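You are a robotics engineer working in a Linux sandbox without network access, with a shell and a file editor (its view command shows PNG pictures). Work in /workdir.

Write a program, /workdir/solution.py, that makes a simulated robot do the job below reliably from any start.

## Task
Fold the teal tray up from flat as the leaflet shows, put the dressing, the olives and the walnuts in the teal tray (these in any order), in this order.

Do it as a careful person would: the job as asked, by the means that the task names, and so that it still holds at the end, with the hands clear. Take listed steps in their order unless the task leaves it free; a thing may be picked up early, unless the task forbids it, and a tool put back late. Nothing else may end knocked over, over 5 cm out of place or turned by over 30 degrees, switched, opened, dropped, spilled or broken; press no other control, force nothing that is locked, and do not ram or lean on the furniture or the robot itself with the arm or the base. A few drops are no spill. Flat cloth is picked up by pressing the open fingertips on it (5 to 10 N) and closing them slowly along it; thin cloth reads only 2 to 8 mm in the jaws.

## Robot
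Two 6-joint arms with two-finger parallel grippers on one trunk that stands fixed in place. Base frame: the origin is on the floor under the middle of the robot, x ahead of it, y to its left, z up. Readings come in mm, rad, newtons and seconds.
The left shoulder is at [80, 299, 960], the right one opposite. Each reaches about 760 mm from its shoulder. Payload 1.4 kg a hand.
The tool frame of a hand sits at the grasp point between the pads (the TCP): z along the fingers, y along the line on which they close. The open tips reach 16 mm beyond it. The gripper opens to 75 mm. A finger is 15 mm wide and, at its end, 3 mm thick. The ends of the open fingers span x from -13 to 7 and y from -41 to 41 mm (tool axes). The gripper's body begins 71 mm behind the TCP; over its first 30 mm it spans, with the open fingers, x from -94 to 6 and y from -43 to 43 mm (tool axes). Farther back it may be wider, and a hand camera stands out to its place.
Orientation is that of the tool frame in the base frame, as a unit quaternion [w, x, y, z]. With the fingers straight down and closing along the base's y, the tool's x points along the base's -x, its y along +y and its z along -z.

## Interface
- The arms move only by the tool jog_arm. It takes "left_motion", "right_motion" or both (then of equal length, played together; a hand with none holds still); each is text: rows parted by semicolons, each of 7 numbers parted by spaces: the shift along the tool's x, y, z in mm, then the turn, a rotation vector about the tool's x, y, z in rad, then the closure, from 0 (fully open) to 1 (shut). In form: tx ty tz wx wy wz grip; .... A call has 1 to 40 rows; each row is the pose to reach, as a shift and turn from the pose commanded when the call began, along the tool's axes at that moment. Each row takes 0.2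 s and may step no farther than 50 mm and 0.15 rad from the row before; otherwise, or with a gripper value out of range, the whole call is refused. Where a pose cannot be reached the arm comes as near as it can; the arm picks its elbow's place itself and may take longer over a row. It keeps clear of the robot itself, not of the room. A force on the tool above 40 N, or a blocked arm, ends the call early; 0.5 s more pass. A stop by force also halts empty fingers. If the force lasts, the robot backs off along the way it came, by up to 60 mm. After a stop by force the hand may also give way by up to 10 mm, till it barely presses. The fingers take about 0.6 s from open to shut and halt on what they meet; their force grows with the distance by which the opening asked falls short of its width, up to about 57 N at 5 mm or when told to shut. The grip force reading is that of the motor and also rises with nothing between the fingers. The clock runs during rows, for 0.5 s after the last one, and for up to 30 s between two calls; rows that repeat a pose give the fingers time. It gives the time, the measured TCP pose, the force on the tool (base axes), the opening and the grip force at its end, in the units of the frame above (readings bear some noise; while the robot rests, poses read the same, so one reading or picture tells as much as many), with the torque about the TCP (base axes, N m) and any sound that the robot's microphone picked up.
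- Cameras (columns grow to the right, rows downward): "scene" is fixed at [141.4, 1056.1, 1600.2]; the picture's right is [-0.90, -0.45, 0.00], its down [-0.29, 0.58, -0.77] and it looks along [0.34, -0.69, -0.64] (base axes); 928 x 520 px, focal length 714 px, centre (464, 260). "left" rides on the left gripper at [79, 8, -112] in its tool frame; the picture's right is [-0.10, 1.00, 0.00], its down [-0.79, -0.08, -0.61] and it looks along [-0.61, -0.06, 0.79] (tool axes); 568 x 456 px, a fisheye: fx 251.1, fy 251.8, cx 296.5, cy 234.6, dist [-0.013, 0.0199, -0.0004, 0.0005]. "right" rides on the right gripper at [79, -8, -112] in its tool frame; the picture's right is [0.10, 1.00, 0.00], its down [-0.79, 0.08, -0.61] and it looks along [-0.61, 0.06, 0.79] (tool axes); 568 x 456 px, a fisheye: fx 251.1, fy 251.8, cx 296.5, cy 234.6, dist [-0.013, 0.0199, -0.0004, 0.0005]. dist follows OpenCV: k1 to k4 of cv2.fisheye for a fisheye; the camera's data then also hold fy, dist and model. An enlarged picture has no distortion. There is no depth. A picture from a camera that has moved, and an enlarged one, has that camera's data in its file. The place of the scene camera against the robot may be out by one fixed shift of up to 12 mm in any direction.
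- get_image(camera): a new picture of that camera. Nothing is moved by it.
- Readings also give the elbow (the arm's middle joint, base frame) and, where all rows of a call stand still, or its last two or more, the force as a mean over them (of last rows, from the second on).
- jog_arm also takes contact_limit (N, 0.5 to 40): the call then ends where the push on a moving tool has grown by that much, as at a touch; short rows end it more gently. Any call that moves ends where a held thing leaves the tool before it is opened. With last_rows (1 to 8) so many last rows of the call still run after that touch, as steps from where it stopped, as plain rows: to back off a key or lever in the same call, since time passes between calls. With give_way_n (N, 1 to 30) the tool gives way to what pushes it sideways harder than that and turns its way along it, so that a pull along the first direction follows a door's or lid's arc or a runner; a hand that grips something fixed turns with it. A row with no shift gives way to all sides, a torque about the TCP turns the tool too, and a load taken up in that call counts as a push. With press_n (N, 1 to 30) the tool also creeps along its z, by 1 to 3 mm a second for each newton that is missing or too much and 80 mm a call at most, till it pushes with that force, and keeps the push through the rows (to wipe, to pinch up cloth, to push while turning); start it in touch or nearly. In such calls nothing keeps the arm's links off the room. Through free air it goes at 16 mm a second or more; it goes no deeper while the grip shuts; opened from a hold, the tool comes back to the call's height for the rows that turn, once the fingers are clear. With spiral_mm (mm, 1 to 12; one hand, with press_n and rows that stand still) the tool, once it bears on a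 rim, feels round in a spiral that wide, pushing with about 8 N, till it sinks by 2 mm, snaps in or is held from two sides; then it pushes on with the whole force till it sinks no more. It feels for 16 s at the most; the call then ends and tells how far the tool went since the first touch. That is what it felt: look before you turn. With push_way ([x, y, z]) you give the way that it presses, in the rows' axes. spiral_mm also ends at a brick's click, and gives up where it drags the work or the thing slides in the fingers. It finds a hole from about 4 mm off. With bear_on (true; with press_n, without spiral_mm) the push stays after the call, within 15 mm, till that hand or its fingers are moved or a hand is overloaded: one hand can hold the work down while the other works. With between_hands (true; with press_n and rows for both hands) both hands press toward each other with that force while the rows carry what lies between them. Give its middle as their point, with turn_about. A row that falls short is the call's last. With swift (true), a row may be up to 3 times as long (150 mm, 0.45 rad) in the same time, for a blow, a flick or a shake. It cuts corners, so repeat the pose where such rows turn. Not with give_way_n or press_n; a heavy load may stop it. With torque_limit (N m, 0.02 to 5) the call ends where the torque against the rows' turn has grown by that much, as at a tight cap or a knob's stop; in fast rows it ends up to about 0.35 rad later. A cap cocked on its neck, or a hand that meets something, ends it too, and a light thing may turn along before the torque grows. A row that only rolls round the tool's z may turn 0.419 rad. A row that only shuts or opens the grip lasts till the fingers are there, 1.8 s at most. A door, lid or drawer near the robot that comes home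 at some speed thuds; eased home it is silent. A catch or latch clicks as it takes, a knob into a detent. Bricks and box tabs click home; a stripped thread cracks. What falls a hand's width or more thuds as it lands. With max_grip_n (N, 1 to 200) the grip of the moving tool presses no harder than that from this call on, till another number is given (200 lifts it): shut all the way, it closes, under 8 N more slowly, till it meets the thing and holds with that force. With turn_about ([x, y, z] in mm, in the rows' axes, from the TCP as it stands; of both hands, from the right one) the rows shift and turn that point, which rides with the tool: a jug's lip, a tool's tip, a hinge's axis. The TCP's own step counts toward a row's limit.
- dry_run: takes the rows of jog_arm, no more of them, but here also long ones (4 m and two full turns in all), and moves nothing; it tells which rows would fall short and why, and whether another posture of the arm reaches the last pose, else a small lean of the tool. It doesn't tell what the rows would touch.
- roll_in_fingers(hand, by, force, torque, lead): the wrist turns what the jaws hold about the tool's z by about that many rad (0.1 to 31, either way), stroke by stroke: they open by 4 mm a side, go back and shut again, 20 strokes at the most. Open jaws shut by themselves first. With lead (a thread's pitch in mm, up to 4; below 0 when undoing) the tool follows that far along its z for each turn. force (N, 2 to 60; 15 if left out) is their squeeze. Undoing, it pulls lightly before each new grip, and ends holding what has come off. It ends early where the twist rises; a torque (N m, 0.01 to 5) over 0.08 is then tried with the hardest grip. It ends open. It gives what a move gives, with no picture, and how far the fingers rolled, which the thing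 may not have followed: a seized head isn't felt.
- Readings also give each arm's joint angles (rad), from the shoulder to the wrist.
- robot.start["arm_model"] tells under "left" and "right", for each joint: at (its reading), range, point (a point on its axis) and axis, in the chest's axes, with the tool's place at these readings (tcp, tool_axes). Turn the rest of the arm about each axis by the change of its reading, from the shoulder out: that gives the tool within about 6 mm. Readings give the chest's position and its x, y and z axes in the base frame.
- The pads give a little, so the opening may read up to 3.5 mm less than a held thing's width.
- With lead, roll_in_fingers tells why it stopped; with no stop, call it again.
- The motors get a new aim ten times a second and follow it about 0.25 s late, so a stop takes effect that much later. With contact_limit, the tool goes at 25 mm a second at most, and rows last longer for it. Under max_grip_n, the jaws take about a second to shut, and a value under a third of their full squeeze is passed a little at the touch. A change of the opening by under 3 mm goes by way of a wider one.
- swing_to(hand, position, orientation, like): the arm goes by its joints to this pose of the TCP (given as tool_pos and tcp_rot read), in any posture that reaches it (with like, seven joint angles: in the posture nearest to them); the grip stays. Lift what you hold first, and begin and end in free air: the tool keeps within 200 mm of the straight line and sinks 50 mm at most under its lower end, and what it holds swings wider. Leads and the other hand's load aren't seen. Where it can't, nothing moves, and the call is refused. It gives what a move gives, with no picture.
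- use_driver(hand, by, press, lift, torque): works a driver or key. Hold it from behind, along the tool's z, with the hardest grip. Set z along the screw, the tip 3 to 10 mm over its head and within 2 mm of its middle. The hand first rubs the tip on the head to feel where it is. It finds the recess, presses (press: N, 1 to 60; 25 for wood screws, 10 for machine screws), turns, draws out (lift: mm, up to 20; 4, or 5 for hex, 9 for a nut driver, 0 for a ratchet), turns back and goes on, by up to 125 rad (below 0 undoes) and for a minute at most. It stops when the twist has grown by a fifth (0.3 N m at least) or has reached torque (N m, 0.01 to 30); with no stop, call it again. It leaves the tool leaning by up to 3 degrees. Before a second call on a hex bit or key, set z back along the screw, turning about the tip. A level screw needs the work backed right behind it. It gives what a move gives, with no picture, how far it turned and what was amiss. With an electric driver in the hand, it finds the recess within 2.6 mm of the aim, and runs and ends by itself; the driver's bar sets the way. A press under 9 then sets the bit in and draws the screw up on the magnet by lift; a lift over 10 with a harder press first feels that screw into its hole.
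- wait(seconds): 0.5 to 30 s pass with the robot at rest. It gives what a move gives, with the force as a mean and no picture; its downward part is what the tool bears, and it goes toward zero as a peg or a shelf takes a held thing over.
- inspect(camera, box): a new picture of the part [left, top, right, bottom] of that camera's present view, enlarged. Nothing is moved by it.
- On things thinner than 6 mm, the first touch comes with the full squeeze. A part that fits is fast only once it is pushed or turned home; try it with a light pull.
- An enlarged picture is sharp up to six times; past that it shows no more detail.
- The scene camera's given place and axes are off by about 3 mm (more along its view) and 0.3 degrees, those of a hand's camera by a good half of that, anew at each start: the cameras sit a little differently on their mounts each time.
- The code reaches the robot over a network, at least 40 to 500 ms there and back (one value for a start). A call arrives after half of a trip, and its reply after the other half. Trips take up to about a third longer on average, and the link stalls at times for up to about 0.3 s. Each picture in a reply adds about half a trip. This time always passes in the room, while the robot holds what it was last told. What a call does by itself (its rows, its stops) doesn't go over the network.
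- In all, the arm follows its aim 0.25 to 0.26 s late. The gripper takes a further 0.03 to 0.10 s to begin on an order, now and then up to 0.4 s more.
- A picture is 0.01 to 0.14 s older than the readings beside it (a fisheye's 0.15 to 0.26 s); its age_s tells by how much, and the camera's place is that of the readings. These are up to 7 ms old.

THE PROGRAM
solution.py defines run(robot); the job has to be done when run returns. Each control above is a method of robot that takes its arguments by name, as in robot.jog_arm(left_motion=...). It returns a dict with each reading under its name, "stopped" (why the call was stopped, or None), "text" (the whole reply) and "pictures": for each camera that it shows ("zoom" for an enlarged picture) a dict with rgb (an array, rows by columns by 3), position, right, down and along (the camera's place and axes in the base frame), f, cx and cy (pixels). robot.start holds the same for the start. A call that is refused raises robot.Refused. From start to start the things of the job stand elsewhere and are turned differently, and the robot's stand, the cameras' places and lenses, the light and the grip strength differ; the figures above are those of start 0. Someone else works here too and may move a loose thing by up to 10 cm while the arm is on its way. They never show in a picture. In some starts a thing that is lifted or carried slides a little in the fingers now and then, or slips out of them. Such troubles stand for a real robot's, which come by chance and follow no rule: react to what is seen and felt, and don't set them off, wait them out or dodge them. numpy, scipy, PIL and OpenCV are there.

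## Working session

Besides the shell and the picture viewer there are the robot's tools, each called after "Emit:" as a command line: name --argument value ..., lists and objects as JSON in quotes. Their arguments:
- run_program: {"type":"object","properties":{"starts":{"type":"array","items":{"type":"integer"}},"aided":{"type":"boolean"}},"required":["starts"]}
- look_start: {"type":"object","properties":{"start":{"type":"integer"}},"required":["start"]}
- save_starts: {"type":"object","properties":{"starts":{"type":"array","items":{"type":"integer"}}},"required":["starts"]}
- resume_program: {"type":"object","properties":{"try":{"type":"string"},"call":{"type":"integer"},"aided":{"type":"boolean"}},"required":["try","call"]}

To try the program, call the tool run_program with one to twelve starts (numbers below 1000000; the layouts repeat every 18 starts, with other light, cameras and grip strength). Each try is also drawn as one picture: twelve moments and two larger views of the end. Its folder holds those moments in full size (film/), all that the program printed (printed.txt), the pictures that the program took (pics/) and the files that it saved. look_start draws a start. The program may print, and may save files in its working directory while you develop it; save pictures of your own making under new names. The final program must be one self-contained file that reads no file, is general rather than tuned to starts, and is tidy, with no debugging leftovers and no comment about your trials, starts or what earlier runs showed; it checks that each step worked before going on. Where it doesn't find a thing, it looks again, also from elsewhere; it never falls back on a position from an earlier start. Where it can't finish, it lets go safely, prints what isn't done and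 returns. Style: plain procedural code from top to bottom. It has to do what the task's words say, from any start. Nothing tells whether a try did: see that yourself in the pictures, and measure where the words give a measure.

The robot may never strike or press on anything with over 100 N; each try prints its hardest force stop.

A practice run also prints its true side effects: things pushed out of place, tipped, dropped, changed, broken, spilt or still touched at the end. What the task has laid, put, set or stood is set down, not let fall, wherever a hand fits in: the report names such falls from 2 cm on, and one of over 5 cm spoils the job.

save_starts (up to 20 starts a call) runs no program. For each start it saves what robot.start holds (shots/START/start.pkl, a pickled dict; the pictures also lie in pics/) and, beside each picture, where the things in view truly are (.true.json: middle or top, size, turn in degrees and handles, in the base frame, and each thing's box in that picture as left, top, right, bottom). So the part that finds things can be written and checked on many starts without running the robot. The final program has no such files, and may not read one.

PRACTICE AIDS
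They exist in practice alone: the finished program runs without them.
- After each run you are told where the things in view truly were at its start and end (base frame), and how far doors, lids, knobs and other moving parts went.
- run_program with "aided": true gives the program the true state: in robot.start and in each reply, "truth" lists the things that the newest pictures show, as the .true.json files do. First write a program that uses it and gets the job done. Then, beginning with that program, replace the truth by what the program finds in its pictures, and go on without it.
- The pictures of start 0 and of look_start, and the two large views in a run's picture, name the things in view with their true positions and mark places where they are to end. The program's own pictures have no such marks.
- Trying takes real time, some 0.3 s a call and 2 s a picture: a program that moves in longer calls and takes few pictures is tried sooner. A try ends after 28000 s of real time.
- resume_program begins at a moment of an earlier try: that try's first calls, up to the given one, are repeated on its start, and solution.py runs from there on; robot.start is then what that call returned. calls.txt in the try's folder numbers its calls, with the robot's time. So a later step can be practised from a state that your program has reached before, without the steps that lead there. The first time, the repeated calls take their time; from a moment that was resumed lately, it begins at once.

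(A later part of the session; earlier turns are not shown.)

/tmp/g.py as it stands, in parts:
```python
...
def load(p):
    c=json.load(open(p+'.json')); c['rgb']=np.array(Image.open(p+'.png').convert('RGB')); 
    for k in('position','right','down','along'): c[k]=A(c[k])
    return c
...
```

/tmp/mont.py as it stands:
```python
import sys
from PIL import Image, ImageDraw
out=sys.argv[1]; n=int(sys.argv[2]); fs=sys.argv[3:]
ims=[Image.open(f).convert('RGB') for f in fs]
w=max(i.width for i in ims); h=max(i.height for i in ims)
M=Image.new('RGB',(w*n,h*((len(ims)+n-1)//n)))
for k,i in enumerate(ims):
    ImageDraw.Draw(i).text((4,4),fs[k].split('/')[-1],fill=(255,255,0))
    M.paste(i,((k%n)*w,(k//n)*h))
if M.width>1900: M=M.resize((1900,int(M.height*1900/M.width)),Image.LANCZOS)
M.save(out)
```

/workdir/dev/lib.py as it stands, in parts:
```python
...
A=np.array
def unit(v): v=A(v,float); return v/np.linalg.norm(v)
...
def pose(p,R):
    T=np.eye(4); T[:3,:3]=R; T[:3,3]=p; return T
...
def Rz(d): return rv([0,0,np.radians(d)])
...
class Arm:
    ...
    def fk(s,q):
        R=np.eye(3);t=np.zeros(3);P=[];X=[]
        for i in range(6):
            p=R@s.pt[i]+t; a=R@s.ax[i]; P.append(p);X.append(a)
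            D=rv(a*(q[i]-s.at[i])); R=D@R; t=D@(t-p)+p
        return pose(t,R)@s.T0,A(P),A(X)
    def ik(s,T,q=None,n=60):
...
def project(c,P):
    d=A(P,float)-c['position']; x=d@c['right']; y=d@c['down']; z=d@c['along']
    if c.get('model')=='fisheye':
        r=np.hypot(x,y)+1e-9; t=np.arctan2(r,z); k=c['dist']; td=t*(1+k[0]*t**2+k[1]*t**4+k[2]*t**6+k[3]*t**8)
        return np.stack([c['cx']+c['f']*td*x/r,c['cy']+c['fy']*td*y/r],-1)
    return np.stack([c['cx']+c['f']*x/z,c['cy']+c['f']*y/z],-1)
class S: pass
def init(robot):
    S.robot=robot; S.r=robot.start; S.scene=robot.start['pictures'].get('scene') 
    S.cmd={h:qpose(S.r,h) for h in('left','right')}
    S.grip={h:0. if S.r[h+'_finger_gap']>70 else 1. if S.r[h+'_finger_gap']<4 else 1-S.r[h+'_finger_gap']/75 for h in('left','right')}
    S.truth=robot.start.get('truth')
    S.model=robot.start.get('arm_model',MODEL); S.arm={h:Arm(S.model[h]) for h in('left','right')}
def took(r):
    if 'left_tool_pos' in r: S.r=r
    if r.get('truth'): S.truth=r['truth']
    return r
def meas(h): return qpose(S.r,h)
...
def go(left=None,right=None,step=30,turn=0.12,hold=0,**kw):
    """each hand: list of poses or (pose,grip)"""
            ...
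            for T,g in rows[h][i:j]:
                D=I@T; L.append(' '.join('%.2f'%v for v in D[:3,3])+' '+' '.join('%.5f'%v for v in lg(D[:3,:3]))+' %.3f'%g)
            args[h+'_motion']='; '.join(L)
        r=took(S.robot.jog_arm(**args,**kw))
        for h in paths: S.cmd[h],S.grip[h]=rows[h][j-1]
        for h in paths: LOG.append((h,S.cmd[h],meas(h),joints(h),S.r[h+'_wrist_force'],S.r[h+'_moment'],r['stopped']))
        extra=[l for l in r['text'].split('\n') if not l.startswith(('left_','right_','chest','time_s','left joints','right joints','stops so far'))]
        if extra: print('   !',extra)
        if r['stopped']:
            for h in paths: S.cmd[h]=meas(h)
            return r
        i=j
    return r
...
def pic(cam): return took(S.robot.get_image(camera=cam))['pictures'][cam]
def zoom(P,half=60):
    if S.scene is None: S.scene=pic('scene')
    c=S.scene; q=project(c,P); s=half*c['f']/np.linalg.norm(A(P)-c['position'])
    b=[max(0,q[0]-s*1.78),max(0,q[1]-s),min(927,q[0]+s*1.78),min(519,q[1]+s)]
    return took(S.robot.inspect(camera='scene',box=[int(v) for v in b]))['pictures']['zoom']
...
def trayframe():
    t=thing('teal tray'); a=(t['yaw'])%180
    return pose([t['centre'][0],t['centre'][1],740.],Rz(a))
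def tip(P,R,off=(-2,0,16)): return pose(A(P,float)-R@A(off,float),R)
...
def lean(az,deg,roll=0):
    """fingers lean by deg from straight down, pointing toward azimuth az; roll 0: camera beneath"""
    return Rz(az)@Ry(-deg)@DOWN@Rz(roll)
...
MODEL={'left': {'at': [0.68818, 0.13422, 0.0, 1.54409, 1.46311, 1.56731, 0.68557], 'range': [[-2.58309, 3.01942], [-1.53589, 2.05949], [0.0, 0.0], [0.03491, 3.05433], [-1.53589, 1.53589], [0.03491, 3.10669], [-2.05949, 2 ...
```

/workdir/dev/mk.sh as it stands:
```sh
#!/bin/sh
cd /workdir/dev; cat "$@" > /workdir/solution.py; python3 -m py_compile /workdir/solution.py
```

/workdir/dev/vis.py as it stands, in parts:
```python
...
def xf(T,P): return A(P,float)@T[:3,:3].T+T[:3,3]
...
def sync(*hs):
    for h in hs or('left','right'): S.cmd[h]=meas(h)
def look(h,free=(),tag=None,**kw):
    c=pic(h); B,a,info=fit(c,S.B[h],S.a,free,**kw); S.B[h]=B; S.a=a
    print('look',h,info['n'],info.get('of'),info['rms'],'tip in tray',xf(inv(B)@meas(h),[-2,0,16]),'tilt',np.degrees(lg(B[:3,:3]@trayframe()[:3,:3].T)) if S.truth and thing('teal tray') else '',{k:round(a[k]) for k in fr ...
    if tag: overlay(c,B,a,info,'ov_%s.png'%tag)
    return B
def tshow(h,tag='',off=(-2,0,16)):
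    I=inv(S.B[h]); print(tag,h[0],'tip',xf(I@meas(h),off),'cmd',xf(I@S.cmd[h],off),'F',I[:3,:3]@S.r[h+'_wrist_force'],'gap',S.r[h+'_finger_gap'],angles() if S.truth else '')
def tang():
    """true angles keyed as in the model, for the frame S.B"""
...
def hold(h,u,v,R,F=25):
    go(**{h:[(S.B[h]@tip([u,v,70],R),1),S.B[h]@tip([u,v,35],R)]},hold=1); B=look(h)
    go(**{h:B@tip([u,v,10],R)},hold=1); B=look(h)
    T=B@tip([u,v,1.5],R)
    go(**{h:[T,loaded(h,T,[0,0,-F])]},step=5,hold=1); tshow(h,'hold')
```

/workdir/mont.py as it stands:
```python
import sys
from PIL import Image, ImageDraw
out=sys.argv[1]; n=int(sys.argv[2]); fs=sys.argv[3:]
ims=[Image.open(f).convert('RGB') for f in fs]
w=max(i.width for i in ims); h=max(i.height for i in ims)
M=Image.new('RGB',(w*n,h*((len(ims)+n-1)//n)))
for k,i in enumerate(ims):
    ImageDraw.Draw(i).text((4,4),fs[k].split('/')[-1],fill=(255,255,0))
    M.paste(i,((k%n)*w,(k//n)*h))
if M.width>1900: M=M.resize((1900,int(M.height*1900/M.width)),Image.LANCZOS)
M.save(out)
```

```bash
cd /workdir/dev; cat > col.py <<'EOF'
from scipy.spatial import cKDTree
def capsule(p,q,r,d=12):
    p=A(p,float);q=A(q,float);n=max(2,int(np.linalg.norm(q-p)/d)+1)
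    return np.c_[np.linspace(p,q,n),np.full(n,r)]
def handballs(gap=0):
    b=[]
    for s in(1,-1):
        for z,x0,t in[(15,-9,2.4),(8,-14,3.5),(0,-22,5),(-15,-36,8),(-30,-50,13),(-45,-70,20),(-60,-92,26)]:
            b.append(capsule([5.5-t/2,s*(gap/2+t/2),z],[x0+t/2,s*(gap/2+t/2),z],t/2,max(3,t/2)))
    for y in np.linspace(-35,35,6): b.append(capsule([-84,y,-81],[-5,y,-81],12.5))
    b+=[capsule([-44,0,-110],[-44,0,-170],31),capsule([-10,0,-115],[80,0,-128],8,8),[[88,0,-121,23]]]
    return np.concatenate(b)
def balls(h,q,gap=0):
    T,P,X=S.arm[h].fk(q); b=handballs(gap); b=np.c_[xf(T,b[:,:3]),b[:,3]]
    return np.concatenate([b,capsule(P[4]+X[4]*8,P[4]+X[4]*25,34),capsule(P[4]+X[4]*10,P[3],33),capsule(P[3]-X[3]*12,P[3]+X[3]*12,36),capsule(P[3],P[2]+unit(np.cross(X[2],P[3]-P[2]))*-45,32),capsule(P[2],P[1],45)])
def clearance(a,b):
    return (np.linalg.norm(a[:,None,:3]-b[None,:,:3],axis=2)-a[:,None,3]-b[None,:,3]).min()
def solve(h,T):
    arm=S.arm[h]; p=xf(T,[-44,0,-166]); a=-np.arctan2(p[1]-arm.pt[0][1],p[0]-60)
    best=None
    for r in(0,1.5,-1.5):
        q,e=arm.ik(T,[a,0.6,1.5,0.8,1.57,r])
        if best is None or e<best[1]: best=q,e
        if e<0.1: break
    q,e=best
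    return q,e,np.minimum(q-arm.rng[:,0],arm.rng[:,1]-q).min()
EOF
cat > t1.py <<'EOF'
for f in('lib','vis','col'): exec(open(f+'.py').read())
ims=[]
for s in(0,7,14,3):
    st=pickle.load(open(f'../shots/{s}/start.pkl','rb')); S.arm={h:Arm(st['arm_model'][h]) for h in('left','right')}
    c=st['pictures']['scene']; im=(255*(c['rgb']/255.)**0.5).astype(np.uint8); m=np.zeros(im.shape[:2],np.uint8)
    for h in('left','right'):
        b=balls(h,A(st[h+'_joint angles'])[J],75)
        for p,x in zip(project(c,b[:,:3]),b): cv2.circle(m,tuple(np.int32(p)),int(round(x[3]*c['f']/((x[:3]-c['position'])@c['along']))),1,-1)
    cv2.drawContours(im,cv2.findContours(m,cv2.RETR_LIST,cv2.CHAIN_APPROX_NONE)[0],-1,(255,0,0),1); ims.append(im)
cv2.imwrite('/tmp/m.png',np.vstack([np.hstack(ims[:2]),np.hstack(ims[2:])])[...,::-1])
EOF
python3 t1.py
```

```text
(no output)
```

View /tmp/m.png

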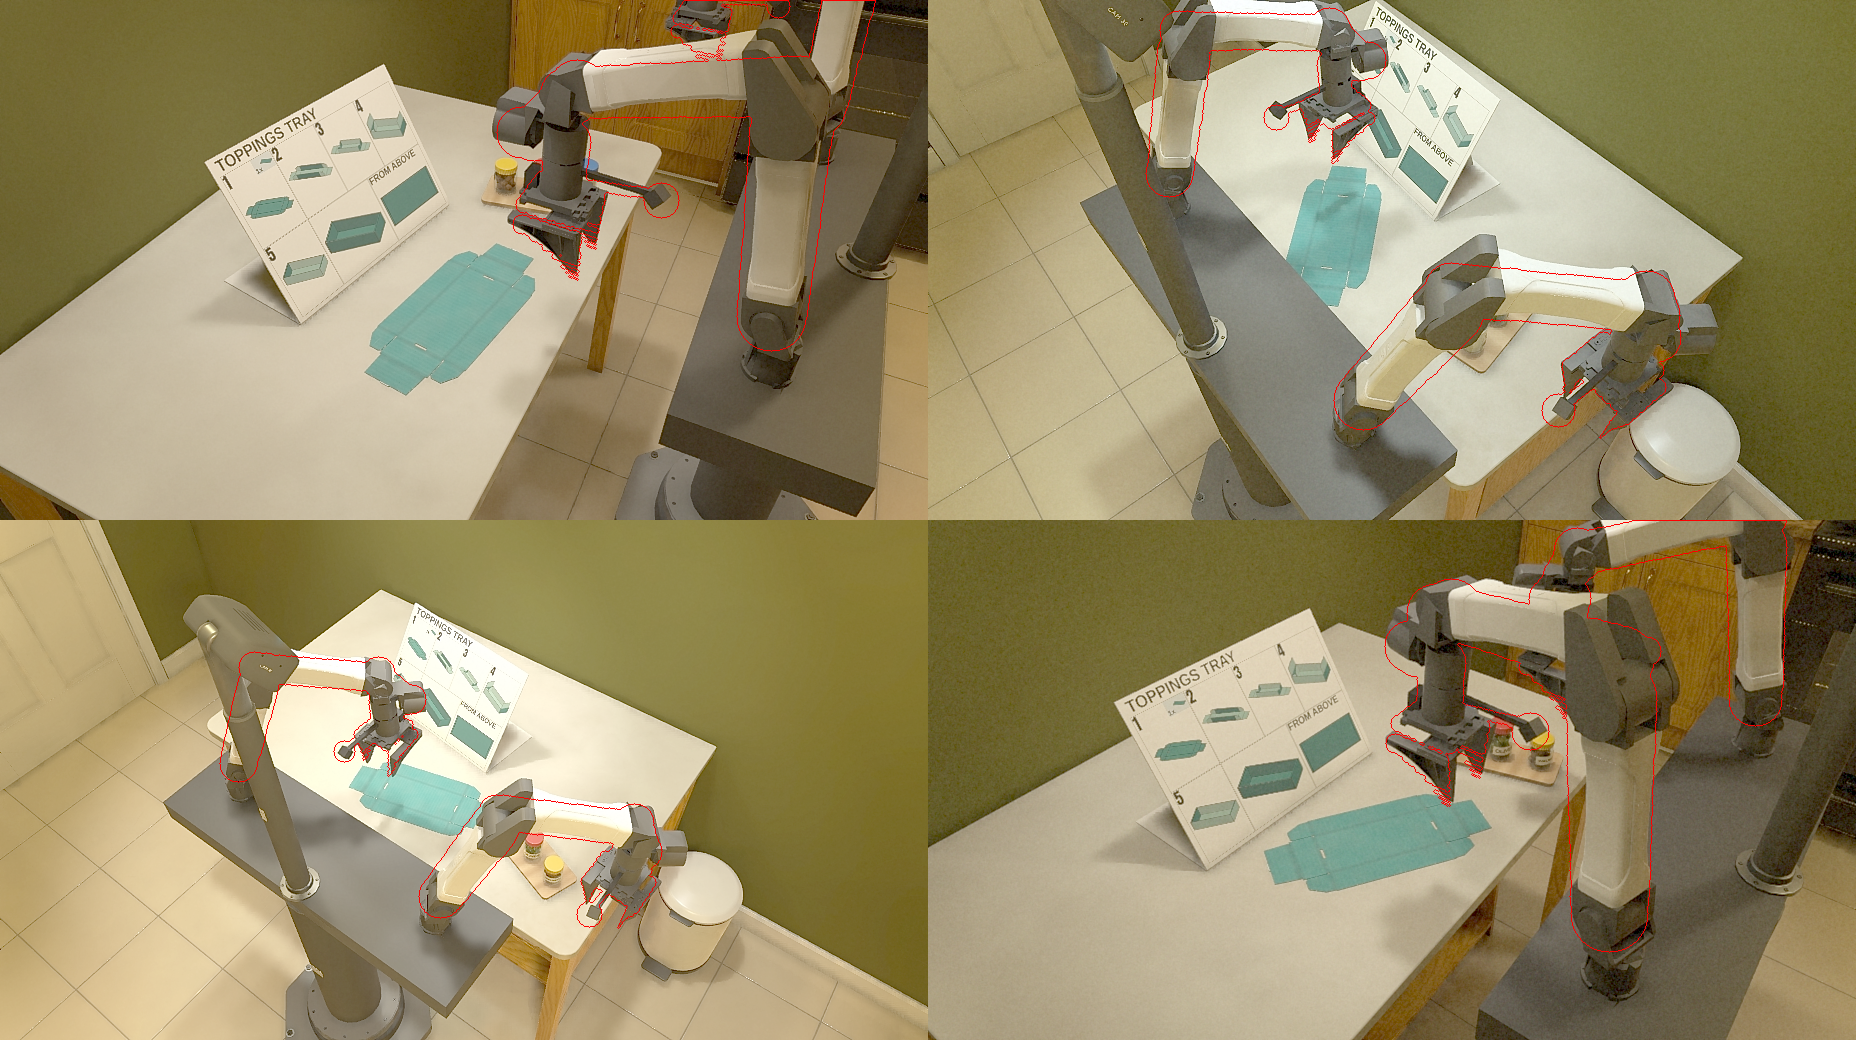

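```bash
cd /workdir/dev; python3 - <<'EOF'
s=open('col.py').read()
s=s.replace("capsule(P[4]+X[4]*8,P[4]+X[4]*25,34)","capsule(P[4]+X[4]*8,P[4]+X[4]*32,38)").replace("*-45,32)","*50,34)")
s+='''
def check(TL,TR,gl=0,gr=0):
    a=solve('left',TL); b=solve('right',TR); bl=balls('left',a[0],gl); br=balls('right',b[0],gr)
    return 'L e%.0f m%.2f R e%.0f m%.2f clear %.0f'%(a[1],a[2],b[1],b[2],clearance(bl,br))
'''
open('col.py','w').write(s)
EOF
cat > t2.py <<'EOF'
for f in('lib','vis','col'): exec(open(f+'.py').read())
S.arm={h:Arm(MODEL[h]) for h in('left','right')}
B=pose([442,24,740],Rz(144))
for rw in(0,180):
  for rh in(0,90,-90,180):
    for vh in(0,25):
        TR=B@tip([0,vh,0],lean(-90,40,rh))
        print(rw,rh,vh,[check(B@tip([0,v,z],lean(rw,0)),TR) for v,z in((-92,0),(-50,30),(-20,25))])
EOF
python3 t2.py
```

```text
0 0 0 ['L e173 m0.00 R e0 m1.18 clear -25', 'L e191 m0.00 R e0 m1.18 clear -32', 'L e205 m0.00 R e0 m1.18 clear -47']
0 0 25 ['L e173 m0.00 R e0 m1.05 clear -7', 'L e191 m0.00 R e0 m1.05 clear -13', 'L e205 m0.00 R e0 m1.05 clear -35']
0 90 0 ['L e173 m0.00 R e0 m0.81 clear 19', 'L e191 m0.00 R e0 m0.81 clear -3', 'L e205 m0.00 R e0 m0.81 clear -18']
0 90 25 ['L e173 m0.00 R e0 m0.83 clear 39', 'L e191 m0.00 R e0 m0.83 clear 20', 'L e205 m0.00 R e0 m0.83 clear -3']
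0 -90 0 ['L e173 m0.00 R e0 m0.33 clear 30', 'L e191 m0.00 R e0 m0.33 clear 15', 'L e205 m0.00 R e0 m0.33 clear -9']
0 -90 25 ['L e173 m0.00 R e0 m0.32 clear 47', 'L e191 m0.00 R e0 m0.32 clear 33', 'L e205 m0.00 R e0 m0.32 clear 3']
0 180 0 ['L e173 m0.00 R e163 m0.00 clear 60', 'L e191 m0.00 R e163 m0.00 clear 37', 'L e205 m0.00 R e163 m0.00 clear 8']
0 180 25 ['L e173 m0.00 R e159 m0.00 clear 78', 'L e191 m0.00 R e159 m0.00 clear 58', 'L e205 m0.00 R e159 m0.00 clear 29']
180 0 0 ['L e0 m0.36 R e0 m1.18 clear 23', 'L e0 m0.33 R e0 m1.18 clear -10', 'L e0 m0.36 R e0 m1.18 clear -18']
180 0 25 ['L e0 m0.36 R e0 m1.05 clear 47', 'L e0 m0.33 R e0 m1.05 clear 10', 'L e0 m0.36 R e0 m1.05 clear -14']
180 90 0 ['L e0 m0.36 R e0 m0.81 clear 68', 'L e0 m0.33 R e0 m0.81 clear 34', 'L e0 m0.36 R e0 m0.81 clear 8']
180 90 25 ['L e0 m0.36 R e0 m0.83 clear 93', 'L e0 m0.33 R e0 m0.83 clear 56', 'L e0 m0.36 R e0 m0.83 clear 27']
180 -90 0 ['L e0 m0.36 R e0 m0.33 clear 68', 'L e0 m0.33 R e0 m0.33 clear 34', 'L e0 m0.36 R e0 m0.33 clear 8']
180 -90 25 ['L e0 m0.36 R e0 m0.32 clear 93', 'L e0 m0.33 R e0 m0.32 clear 57', 'L e0 m0.36 R e0 m0.32 clear 27']
180 180 0 ['L e0 m0.36 R e163 m0.00 clear 98', 'L e0 m0.33 R e163 m0.00 clear 69', 'L e0 m0.36 R e163 m0.00 clear 39']
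180 180 25 ['L e0 m0.36 R e159 m0.00 clear 122', 'L e0 m0.33 R e159 m0.00 clear 91', 'L e0 m0.36 R e159 m0.00 clear 60']
```

```bash
cd /workdir/dev; python3 - <<'EOF'
s=open('lib.py').read()
s=s.replace("        if r['stopped']:\n            for h in paths: S.cmd[h]=meas(h)","        if r['stopped'] or 'out of reach' in r['text']:\n            for h in paths: S.cmd[h]=meas(h)")
open('lib.py','w').write(s)
EOF
cat > e11.py <<'EOF'
def run(robot):
    init(robot)
    B=trayframe(); S.B={'left':B,'right':B}
    h='left'; R=lean(180,0); k=('wall',-1)
    P=lambda v,z,u=0:S.B[h]@tip([u,v,z],R)
    go(left=(P(-130,140),1),right=(B@tip([0,60,160],lean(-90,40,90)),1))
    hold('right',0,15,lean(-90,40,90),28)
    go(left=[P(-98,70),P(-98,14)],hold=1); sync(h); look(h,tag='a')
    ok=False
    for over,n in[(25,2),(25,1),(35,2),(35,1),(35,2)]:
        go(left=P(-95,4),hold=1); sync(h); look(h)
        go(left=P(-92,-1.5),step=3,hold=1)
        rows=[P(-88+over*.5,-1.5),P(-88+over,-1.)]+[P(-88+over+8*(i/n)**2,-1+21*i/n) for i in range(1,n+1)]
        go(left=rows,step=50); tshow(h,'lift %d %d'%(over,n))
        if tang()[k]>20: ok=True; break
        go(left=[P(-100,22),P(-98,10)]); tshow(h,'back')
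    if not ok: return
    pic(h)
    def arc(a,r=32,extra=12):
        a=np.radians(a); return P(-46-r*np.cos(a)+(extra-3)*np.sin(a),r*np.sin(a)-extra*0.2*max(0,-np.cos(a)))
    go(left=P(-45,24),step=5); tshow(h,'on')
    for a in(90,105,120,140,160):
        go(left=[arc(x,26 if x<100 else 32) for x in range(80,a+1,5)],step=8); tshow(h,'push %d'%a)
        if a>100: pic(h)
        go(left=[arc(x) for x in range(a,79,-10)]+[P(-60,20),P(-90,12)],step=20); tshow(h,'   free')
        go(left=[P(-58,12),P(-48,22)],step=8)
    go(left=P(-90,15))
    took(robot.wait(seconds=20)); tshow(h,'wait')
    pic(h); zoom(S.B[h][:3,3],150)
EOF
./mk.sh lib.py vis.py e11.py
```

```text
(no output)
```

Emit:
run_program --starts '[17]' --aided true

```text
start 17: the program ran to its end; ended at 84 s after 42 calls; force stops 0; side effects: topping tray is still touched; picture: runs/020_start17/film.png
truly, at the start (base frame, mm): teal tray middle [442.0, 24.0, 741.0], turned -36.0 degrees; dressing middle [527.0, -262.0, 796.0], turned 8.0 degrees; teal tray inside top [444.0, 27.0, 742.0], turned -36.0 degrees; olives middle [597.0, -301.0, 790.0], turned 16.0 degrees; walnuts middle [666.0, -341.0, 783.0], turned 24.0 degrees; teal tray left wall top middle [320.0, 112.0, 741.0], turned to -0.0 degrees (shut 90.0, open 0.0); teal tray left outer wall middle [339.0, 98.0, 741.0], turned to 0.0 degrees (shut 90.0, open 0.0); teal tray left inner wall middle [302.0, 125.0, 741.0], turned to -0.0 degrees (shut 90.0, open 0.0); teal tray left front ear middle [304.0, 42.0, 741.0], turned to 0.0 degrees (shut 90.0, open 0.0); teal tray left back ear middle [381.0, 148.0, 741.0], turned to 0.0 degrees (shut 90.0, open 0.0); teal tray front wall middle [403.0, -31.0,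 741.0], turned to -0.0 degrees (shut 90.0, open 0.0); teal tray back wall middle [481.0, 78.0, 741.0], turned to -0.0 degrees (shut 90.0, open 0.0); teal tray right outer wall middle [545.0, -50.0, 741.0], turned to 0.0 degrees (shut 90.0, open 0.0); teal tray right front ear middle [503.0, -101.0, 741.0], turned to 0.0 degrees (shut 90.0, open 0.0); teal tray right back ear middle [580.0, 5.0, 741.0], turned to 0.0 degrees (shut 90.0, open 0.0); teal tray right wall top middle [564.0, -64.0, 741.0], turned to -0.0 degrees (shut 90.0, open 0.0)
truly, at the end (base frame, mm): teal tray middle [441.0, 23.0, 741.0], turned -36.0 degrees; dressing middle [527.0, -262.0, 796.0], turned 8.0 degrees; teal tray inside top [444.0, 27.0, 742.0], turned -36.0 degrees; olives middle [597.0, -301.0, 790.0], turned 16.0 degrees; walnuts middle [666.0, -341.0, 783.0], turned 24.0 degrees; teal tray back wall middle [481.0, 78.0, 744.0], turned to 7.1 degrees (shut 90.0, open 0.0); teal tray front wall middle [402.0, -31.0, 741.0], turned to 0.0 degrees (shut 90.0, open 0.0); teal tray left back ear middle [380.0, 148.0, 743.0], turned to 0.0 degrees (shut 90.0, open 0.0); teal tray right front ear middle [503.0, -101.0, 741.0], turned to 0.0 degrees (shut 90.0, open 0.0); teal tray right outer wall middle [544.0, -51.0, 741.0], turned to 0.0 degrees (shut 90.0, open 0.0); teal tray left front ear middle [304.0, 42.0, 741.0], turned to 0.0 degrees (shut 90.0, open 0.0); teal tray left outer wall middle [338.0, 98.0, 741.0], turned to 0.0 degrees (shut 90.0, open 0.0); teal tray right back ear middle [579.0, 5.0, 743.0], turned to 0.1 degrees (shut 90.0, open 0.0); teal tray right wall top middle [563.0, -64.0, 741.0], turned to -0.0 degrees (shut 90.0, open 0.0); teal tray left wall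 top middle [319.0, 111.0, 741.0], turned to -0.0 degrees (shut 90.0, open 0.0); teal tray right inner wall middle [582.0, -78.0, 741.0], turned to -0.0 degrees (shut 90.0, open 0.0)
truly, parts that move: teal tray left wall top turns from 90 (shut) to 0 (open) degrees: -0 at the start, -0 to -0 on the way, -0 at the end; teal tray left outer wall turns from 90 (shut) to 0 (open) degrees: 0 at the start, 0 to 0 on the way, 0 at the end; teal tray left inner wall turns from 90 (shut) to 0 (open) degrees: -0 at the start, -0 to -0 on the way, -0 at the end; teal tray left front ear turns from 90 (shut) to 0 (open) degrees: 0 at the start, 0 to 0 on the way, 0 at the end; teal tray left back ear turns from 90 (shut) to 0 (open) degrees: 0 at the start, 0 to 0 on the way, 0 at the end; teal tray front wall turns from 90 (shut) to 0 (open) degrees: -0 at the start, -0 to -0 on the way, 0 at the end; teal tray back wall turns from 90 (shut) to 0 (open) degrees: -0 at the start, -0 to 20.9 on the way, 7.1 at the end; teal tray right outer wall turns from 90 (shut) to 0 (open) degrees: 0 at the start, 0 to 0 on the way, 0 at the end
t-0 i-0
look left 86 88 0.18 tip in tray [  0.8 -97.7  16. ] tilt [ 0.9  1.7 -0.7] {}
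look left 80 82 0.18 tip in tray [ -8.  -95.7   8.3] tilt [ 2.2  3.4 -0.8] {}
lift 25 2 l tip [ -7.2 -85.5  20.1] cmd [ -0. -55.  20.] F [ 0.1 -8.6 -2.4] gap 0.0 [441, 24, 741] -36 t0| W 0 14 | +e 0 0 o0 t-0 i? | -e 0 0 o0 t-0 i-0
back l tip [  -3.1 -100.6   14.6] cmd [ -0. -98.  10.] F [-1.  -1.   0.7] gap 0.0 [441, 24, 741] -36 t0| W 0 0 | +e 0 0 o0 t-0 i? | -e 0 0 o0 t-0 i-0
look left 85 86 0.15 tip in tray [  8.2 -97.    1.7] tilt [ 1.2  1.8 -0.7] {}
lift 25 1 l tip [  5.4 -82.6  18.2] cmd [  0. -55.  20.] F [-2.8 -9.8 -1.4] gap 0.0 [441, 23, 741] -36 t0| W 0 21 | +e 0 0 o0 t-0 i? | -e 0 0 o0 t-0 i-0
on l tip [  1.  -50.   22.5] cmd [  0. -45.  24.] F [-5.8 -0.2 -0.9] gap 0.0 [441, 23, 741] -36 t0| W 0 9 | +e 0 0 o0 t-0 i? | -e 0 0 o0 t-0 i-0
push 90 l tip [  0.6 -36.8  22.9] cmd [  0. -37.  26.] F [-1.9 -0.8 -0.4] gap 0.0 [441, 23, 741] -36 t0| W 0 9 | +e 0 0 o0 t-0 i? | -e 0 0 o0 t-0 i-0
   free l tip [ -0.9 -87.6  11.5] cmd [  0. -90.  12.] F [0.5 0.  1.1] gap 0.0 [441, 23, 741] -36 t0| W 0 9 | +e 0 0 o0 t-0 i? | -e 0 0 o0 t-0 i-0
push 105 l tip [ -1.2 -27.6  28. ] cmd [  0.  -29.   30.3] F [-1.2 -1.  -0.7] gap 0.0 [441, 23, 741] -36 t0| W 0 7 | +e 0 0 o0 t-0 i? | -e 0 0 o0 t-0 i-0
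   free l tip [  0.3 -89.1  10.9] cmd [  0. -90.  12.] F [-3.  -0.2 -0.5] gap 0.0 [441, 23, 741] -36 t0| W 0 7 | +e 0 0 o0 t-0 i? | -e 0 0 o0 t-0 i-0
push 120 l tip [ -0.6 -21.5  24.8] cmd [  0.  -22.2  26.5] F [6.2 0.2 0.6] gap 0.0 [441, 23, 741] -36 t0| W 0 7 | +e 0 0 o0 t-0 i? | -e 0 0 o0 t-0 i-0
   free l tip [  0.2 -88.4  10.7] cmd [  0. -90.  12.] F [-1.2 -0.5 -0.3] gap 0.0 [441, 23, 741] -36 t0| W 0 8 | +e 0 0 o0 t-0 i? | -e 0 0 o0 t-0 i-0
push 140 l tip [ -1.4 -15.3  18.3] cmd [  0.  -15.7  18.7] F [-0.1 -0.1  1.2] gap 0.0 [441, 23, 741] -36 t0| W 0 7 | +e 0 0 o0 t-0 i? | -e 0 0 o0 t-0 i-0
   free l tip [  0.3 -87.8   9.5] cmd [  0. -90.  12.] F [-1.8  0.  -0. ] gap 0.0 [441, 23, 741] -36 t0| W 0 7 | +e 0 0 o0 t-0 i? | -e 0 0 o0 t-0 i-0
push 160 l tip [ -0.9 -11.    7.3] cmd [  0.  -12.9   8.7] F [-1.7 -0.9 -0.1] gap 0.0 [441, 23, 741] -36 t0| W 0 7 | +e 0 0 o0 t-0 i-0 | -e 0 0 o0 t-0 i?
   free l tip [ -0.8 -86.6  10.7] cmd [  0. -90.  12.] F [-0.8 -0.2  0.6] gap 0.0 [441, 23, 741] -36 t0| W 0 7 | +e 0 0 o0 t-0 i? | -e 0 0 o0 t-0 i-0
wait l tip [  1.3 -87.3  11.7] cmd [  0. -90.  15.] F [-1.4 -1.  -0.2] gap 0.0 [441, 23, 741] -36 t0| W 0 7 | +e 0 0 o0 t-0 i? | -e 0 0 o0 t-0 i-0
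```

```bash
cd /workdir/dev; cat > e12.py <<'EOF'
def run(robot):
    init(robot)
    B=trayframe(); S.B={'left':B,'right':B}
    h='left'; R=lean(180,0); k=('wall',-1); S.a={k:7}
    P=lambda v,z,u=0:S.B[h]@tip([u,v,z],R)
    go(left=P(-98,12),hold=1); sync(h); look(h,[k])
    go(left=P(-95,4),hold=1); look(h,[k])
    go(left=[P(-92,0),P(-60,0)],step=6); tshow(h); look(h,[k])
    z=0
    while tang()[k]<48 and z<45:
        z+=6; go(left=P(-60+z/2.5,z)); tshow(h,'lift'); S.a[k]=tang()[k]; look(h,[k])
    if tang()[k]<45: return
    def arc(a,r=30,extra=12):
        a=np.radians(a); return P(-46-r*np.cos(a)+(extra-3)*np.sin(a),r*np.sin(a)-extra*0.2*max(0,-np.cos(a)))
    go(left=P(-40,z-3),step=5); tshow(h,'on')
    for a in(90,105,120,140,160):
        go(left=[arc(x,26 if x<100 else 32) for x in range(80,a+1,5)],step=8); tshow(h,'push %d'%a)
        if a>100: pic(h)
        go(left=[arc(x) for x in range(a,79,-10)]+[P(-60,20),P(-90,12)],step=20); tshow(h,'   free')
        go(left=[P(-58,12),P(-48,22)],step=8)
    go(left=P(-90,15))
    took(robot.wait(seconds=20)); tshow(h,'wait')
    pic(h); zoom(S.B[h][:3,3],150)
EOF
./mk.sh lib.py vis.py e12.py; sed -i "s/'tilt',np.degrees(lg(B\[:3,:3\]@trayframe()\[:3,:3\].T)) if S.truth and thing('teal tray') else '',//" vis.py
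```

```text
(no output)
```

Emit:
resume_program --try "020_start17" --call 42 --aided true

```text
start 17: the program ran to its end; ended at 151 s after 39 calls; force stops 0; side effects: topping tray is still touched; picture: runs/021_start17/film.png
truly, at the start (base frame, mm): teal tray middle [442.0, 24.0, 741.0], turned -36.0 degrees; dressing middle [527.0, -262.0, 796.0], turned 8.0 degrees; teal tray inside top [444.0, 27.0, 742.0], turned -36.0 degrees; olives middle [597.0, -301.0, 790.0], turned 16.0 degrees; walnuts middle [666.0, -341.0, 783.0], turned 24.0 degrees; teal tray left wall top middle [320.0, 112.0, 741.0], turned to -0.0 degrees (shut 90.0, open 0.0); teal tray left outer wall middle [339.0, 98.0, 741.0], turned to 0.0 degrees (shut 90.0, open 0.0); teal tray left inner wall middle [302.0, 125.0, 741.0], turned to -0.0 degrees (shut 90.0, open 0.0); teal tray left front ear middle [304.0, 42.0, 741.0], turned to 0.0 degrees (shut 90.0, open 0.0); teal tray left back ear middle [381.0, 148.0, 741.0], turned to 0.0 degrees (shut 90.0, open 0.0); teal tray front wall middle [403.0, -31.0, 741.0], turned to -0.0 degrees (shut 90.0, open 0.0); teal tray back wall middle [481.0, 78.0, 741.0], turned to -0.0 degrees (shut 90.0, open 0.0); teal tray right outer wall middle [545.0, -50.0, 741.0], turned to 0.0 degrees (shut 90.0, open 0.0); teal tray right front ear middle [503.0, -101.0, 741.0], turned to 0.0 degrees (shut 90.0, open 0.0); teal tray right back ear middle [580.0, 5.0, 741.0], turned to 0.0 degrees (shut 90.0, open 0.0); teal tray right wall top middle [564.0, -64.0, 741.0], turned to -0.0 degrees (shut 90.0, open 0.0)
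truly, at the end (base frame, mm): teal tray middle [441.0, 23.0, 741.0], turned -36.0 degrees; dressing middle [527.0, -262.0, 796.0], turned 8.0 degrees; teal tray inside top [443.0, 26.0, 742.0], turned -36.0 degrees; olives middle [597.0, -301.0, 790.0], turned 16.0 degrees; walnuts middle [666.0, -341.0, 783.0], turned 24.0 degrees; teal tray back wall middle [469.0, 62.0, 762.0], turned to 83.4 degrees (shut 90.0, open 0.0); teal tray front wall middle [402.0, -31.0, 741.0], turned to 0.0 degrees (shut 90.0, open 0.0); teal tray left back ear middle [372.0, 137.0, 760.0], turned to -12.0 degrees (shut 90.0, open 0.0); teal tray right front ear middle [502.0, -101.0, 741.0], turned to 0.0 degrees (shut 90.0, open 0.0); teal tray right outer wall middle [544.0, -51.0, 741.0], turned to 0.0 degrees (shut 90.0, open 0.0); teal tray left front ear middle [303.0, 42.0, 741.0], turned to 0.0 degrees (shut 90.0, open 0.0); teal tray left outer wall middle [338.0, 97.0, 741.0], turned to 0.0 degrees (shut 90.0, open 0.0); teal tray right wall top middle [563.0, -65.0, 741.0], turned to -0.0 degrees (shut 90.0, open 0.0); teal tray left wall top middle [319.0, 111.0, 741.0], turned to -0.0 degrees (shut 90.0, open 0.0); teal tray right inner wall middle [581.0, -78.0, 741.0], turned to -0.0 degrees (shut 90.0, open 0.0); teal tray left inner wall middle [301.0, 124.0, 741.0], turned to -0.0 degrees (shut 90.0, open 0.0)
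truly, parts that move: teal tray left wall top turns from 90 (shut) to 0 (open) degrees: -0 at the start, -0 to -0 on the way, -0 at the end; teal tray left outer wall turns from 90 (shut) to 0 (open) degrees: 0 at the start, 0 to 0 on the way, 0 at the end; teal tray left inner wall turns from 90 (shut) to 0 (open) degrees: -0 at the start, -0 to -0 on the way, -0 at the end; teal tray left front ear turns from 90 (shut) to 0 (open) degrees: 0 at the start, 0 to 0 on the way, 0 at the end; teal tray left back ear turns from 90 (shut) to 0 (open) degrees: 0 at the start, -24.1 to 0 on the way, -12 at the end; teal tray front wall turns from 90 (shut) to 0 (open) degrees: -0 at the start, -0 to -0 on the way, 0 at the end; teal tray back wall turns from 90 (shut) to 0 (open) degrees: -0 at the start, -0 to 148.6 on the way, 83.4 at the end; teal tray right outer wall turns from 90 (shut) to 0 (open) degrees: 0 at the start, 0 to 0 on the way, 0 at the end
ap 0.0 [441, 23, 741] -36 t0| W 0 28 | +e 0 0 o0 t-0 i? | -e 0 0 o0 t-0 i-0
look left 70 70 0.24 tip in tray [  1.1 -85.2  16.5] tilt [ 1.3  1.3 -0.9] {('wall', -1): 29}
lift l tip [ -1.2 -85.7  18.5] cmd [  0.  -52.8  18. ] F [ 5.4 -7.   0.2] gap 0.0 [441, 23, 741] -36 t0| W 0 27 | +e 0 0 o0 t-0 i? | -e 0 0 o0 t-0 i-0
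look left 67 68 0.19 tip in tray [ -0.6 -87.7  17.1] tilt [ 0.9  2.2 -1. ] {('wall', -1): 26}
lift l tip [  3.6 -77.4  27.1] cmd [  0.  -50.4  24. ] F [-4.6 -9.1  4.5] gap 0.0 [441, 23, 741] -36 t0| W 0 50 | +e 0 0 o0 t-0 i? | -e 0 0 o0 t-0 i-0
look left 65 72 0.42 tip in tray [ -0.5 -76.8  30.7] tilt [ 1.3  1.  -0.4] {('wall', -1): 48}
on l tip [  0.2 -78.2  27.1] cmd [ -0. -40.  21.] F [  0.1 -11.9   7.6] gap 0.0 [441, 23, 741] -36 t0| W 0 46 | +e 0 0 o0 t-0 i? | -e 0 0 o0 t-0 i-0
push 90 l tip [  0.7 -75.3  30.3] cmd [ -0. -37.  26.] F [ -1.7 -10.4   6.9] gap 0.0 [441, 23, 741] -36 t0| W 0 51 | +e 0 0 o0 t-0 i? | -e 0 0 o0 t-0 i-0
   free l tip [  1.9 -91.9  10.5] cmd [ -0. -90.  12.] F [ 2.8 -0.4  0.3] gap 0.0 [441, 23, 741] -36 t0| W 0 24 | +e 0 0 o0 t-0 i? | -e 0 0 o0 t-0 i-0
push 105 l tip [  2.8 -40.8  30.9] cmd [ -0.  -29.   30.3] F [ 5.4 -3.3  2.2] gap 0.0 [441, 23, 741] -36 t0| W 0 111 | +e 0 0 o0 t-0 i? | -e 0 0 o0 t-0 i-0
   free l tip [  3.1 -91.   11. ] cmd [ -0. -90.  12.] F [7.  0.8 1. ] gap 0.0 [441, 23, 741] -36 t0| W 0 56 | +e 0 0 o0 t-0 i? | -e 0 0 o0 t-0 i-0
push 120 l tip [  1.5 -33.4  25.7] cmd [ -0.  -22.2  26.5] F [-5.2 -3.4  0.3] gap 0.0 [441, 23, 741] -36 t0| W 0 128 | +e 0 0 o0 t-0 i-0 | -e 0 0 o0 t-0 i?
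   free l tip [  2.1 -91.7  10.3] cmd [ -0. -90.  12.] F [6.2 1.1 0.2] gap 0.0 [441, 23, 741] -36 t0| W 0 66 | +e 0 0 o0 t-0 i? | -e 0 0 o0 t-0 i-0
push 140 l tip [  2.4 -26.3  21.9] cmd [  0.  -15.7  18.7] F [-2.8 -3.5  5.1] gap 0.0 [441, 23, 741] -36 t0| W 0 141 | +e 0 -6 o0 t-0 i-0 | -e 0 -6 o0 t-0 i?
   free l tip [  3.6 -91.5  10.8] cmd [ -0. -90.  12.] F [ 3.5  1.  -0.5] gap 0.0 [441, 23, 741] -36 t0| W 0 76 | +e 0 -1 o0 t-0 i? | -e 0 -1 o0 t-0 i-0
push 160 l tip [  2.9 -23.   17.9] cmd [ -0.  -12.9   8.7] F [ 0.7 -2.8 11.3] gap 0.0 [441, 23, 741] -36 t0| W 0 148 | +e 0 -23 o0 t-0 i-0 | -e 0 -23 o0 t-0 i?
   free l tip [  3.4 -89.9  11.6] cmd [ -0. -90.  12.] F [ 3.5 -0.   0.1] gap 0.0 [441, 23, 741] -36 t0| W 0 84 | +e 0 -12 o0 t-0 i? | -e 0 -12 o0 t-0 i-0
wait l tip [  2.5 -89.4  14.2] cmd [ -0. -90.  15.] F [ 0.2  0.2 -0.3] gap 0.0 [441, 23, 741] -36 t0| W 0 83 | +e 0 -12 o0 t-0 i? | -e 0 -12 o0 t-0 i-0
```

```bash
cd /workdir; head -12 runs/021_start17/printed.txt | cut -c1-150;  head -4 runs/020_start17/printed.txt | cut -c1-150; cd runs/021_start17/pics; python3 /workdir/mont.py /tmp/m.png 3 $(ls *left.png | tail -6 | head -1) $(ls *left.png | tail -4) $(ls *zoom.png | tail -1)
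```

```text
look left 76 76 0.14 tip in tray [  6.2 -89.6   5.4] tilt [-0.5  0.2 -0.4] {('wall', -1): 12}
look left 67 74 0.4 tip in tray [ -6.6 -92.1   6.7] tilt [ 4.4  3.5 -1. ] {('wall', -1): 27}
   ! ["left hand out of reach, approached as far as the arm can: row 2 (row 2: the arm can't take that pose from this posture; short by 4.0 mm and 0.0
 l tip [ -6.8 -93.    8.1] cmd [ -6.8 -93.    8.1] F [-0.9 -0.5  1.3] gap 0.0 [441, 23, 741] -36 t0| W 0 7 | +e 0 0 o0 t-0 i? | -e 0 0 o0 t-0 i-0
look left 83 84 0.24 tip in tray [ -0.1 -98.5   8.4] tilt [ 1.4  1.9 -1. ] {('wall', -1): 13}
lift l tip [-10.9 -86.5  13.1] cmd [ -0.  -57.6   6. ] F [ 3.4 -7.9  7.9] gap 0.0 [441, 23, 741] -36 t0| W 0 4 | +e 0 0 o0 t-0 i? | -e 0 0 o0 t-0 i-0
look left 69 71 0.18 tip in tray [  0.1 -91.    6.5] tilt [-0.4  0.6 -0.9] {('wall', -1): 3}
lift l tip [ 14.3 -83.2  13.2] cmd [  0.  -55.2  12. ] F [ -2.6 -10.    0.1] gap 0.0 [441, 23, 741] -36 t0| W 0 28 | +e 0 0 o0 t-0 i? | -e 0 0 o0 t-0 
look left 70 70 0.24 tip in tray [  1.1 -85.2  16.5] tilt [ 1.3  1.3 -0.9] {('wall', -1): 29}
lift l tip [ -1.2 -85.7  18.5] cmd [  0.  -52.8  18. ] F [ 5.4 -7.   0.2] gap 0.0 [441, 23, 741] -36 t0| W 0 27 | +e 0 0 o0 t-0 i? | -e 0 0 o0 t-0 i-0
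look left 67 68 0.19 tip in tray [ -0.6 -87.7  17.1] tilt [ 0.9  2.2 -1. ] {('wall', -1): 26}
lift l tip [  3.6 -77.4  27.1] cmd [  0.  -50.4  24. ] F [-4.6 -9.1  4.5] gap 0.0 [441, 23, 741] -36 t0| W 0 50 | +e 0 0 o0 t-0 i? | -e 0 0 o0 t-0 i-0
   ! ['left hand out of reach, approached as far as the arm can: row 16 (row 16: joint 4 at its end (1 is at the shoulder); short by 11.0 mm and 0.035
look right 131 131 0.11 tip in tray [-13.8  17.9  20.3] tilt [ 4.4 -2.4  0.9] {}
look right 115 115 0.11 tip in tray [-6.5 12.7  8.9] tilt [ 4.1 -2.2  1.4] {}
hold r tip [-2.4 23.9 -6.8] cmd [  5.1  86.1 -51.1] F [-0.6 -2.1 23.4] gap 0.0 [441, 24, 741] -36 t0| W 0 0 | +e 0 0 o0 t-0 i? | -e 0 0 o0 t-0 i-0
```

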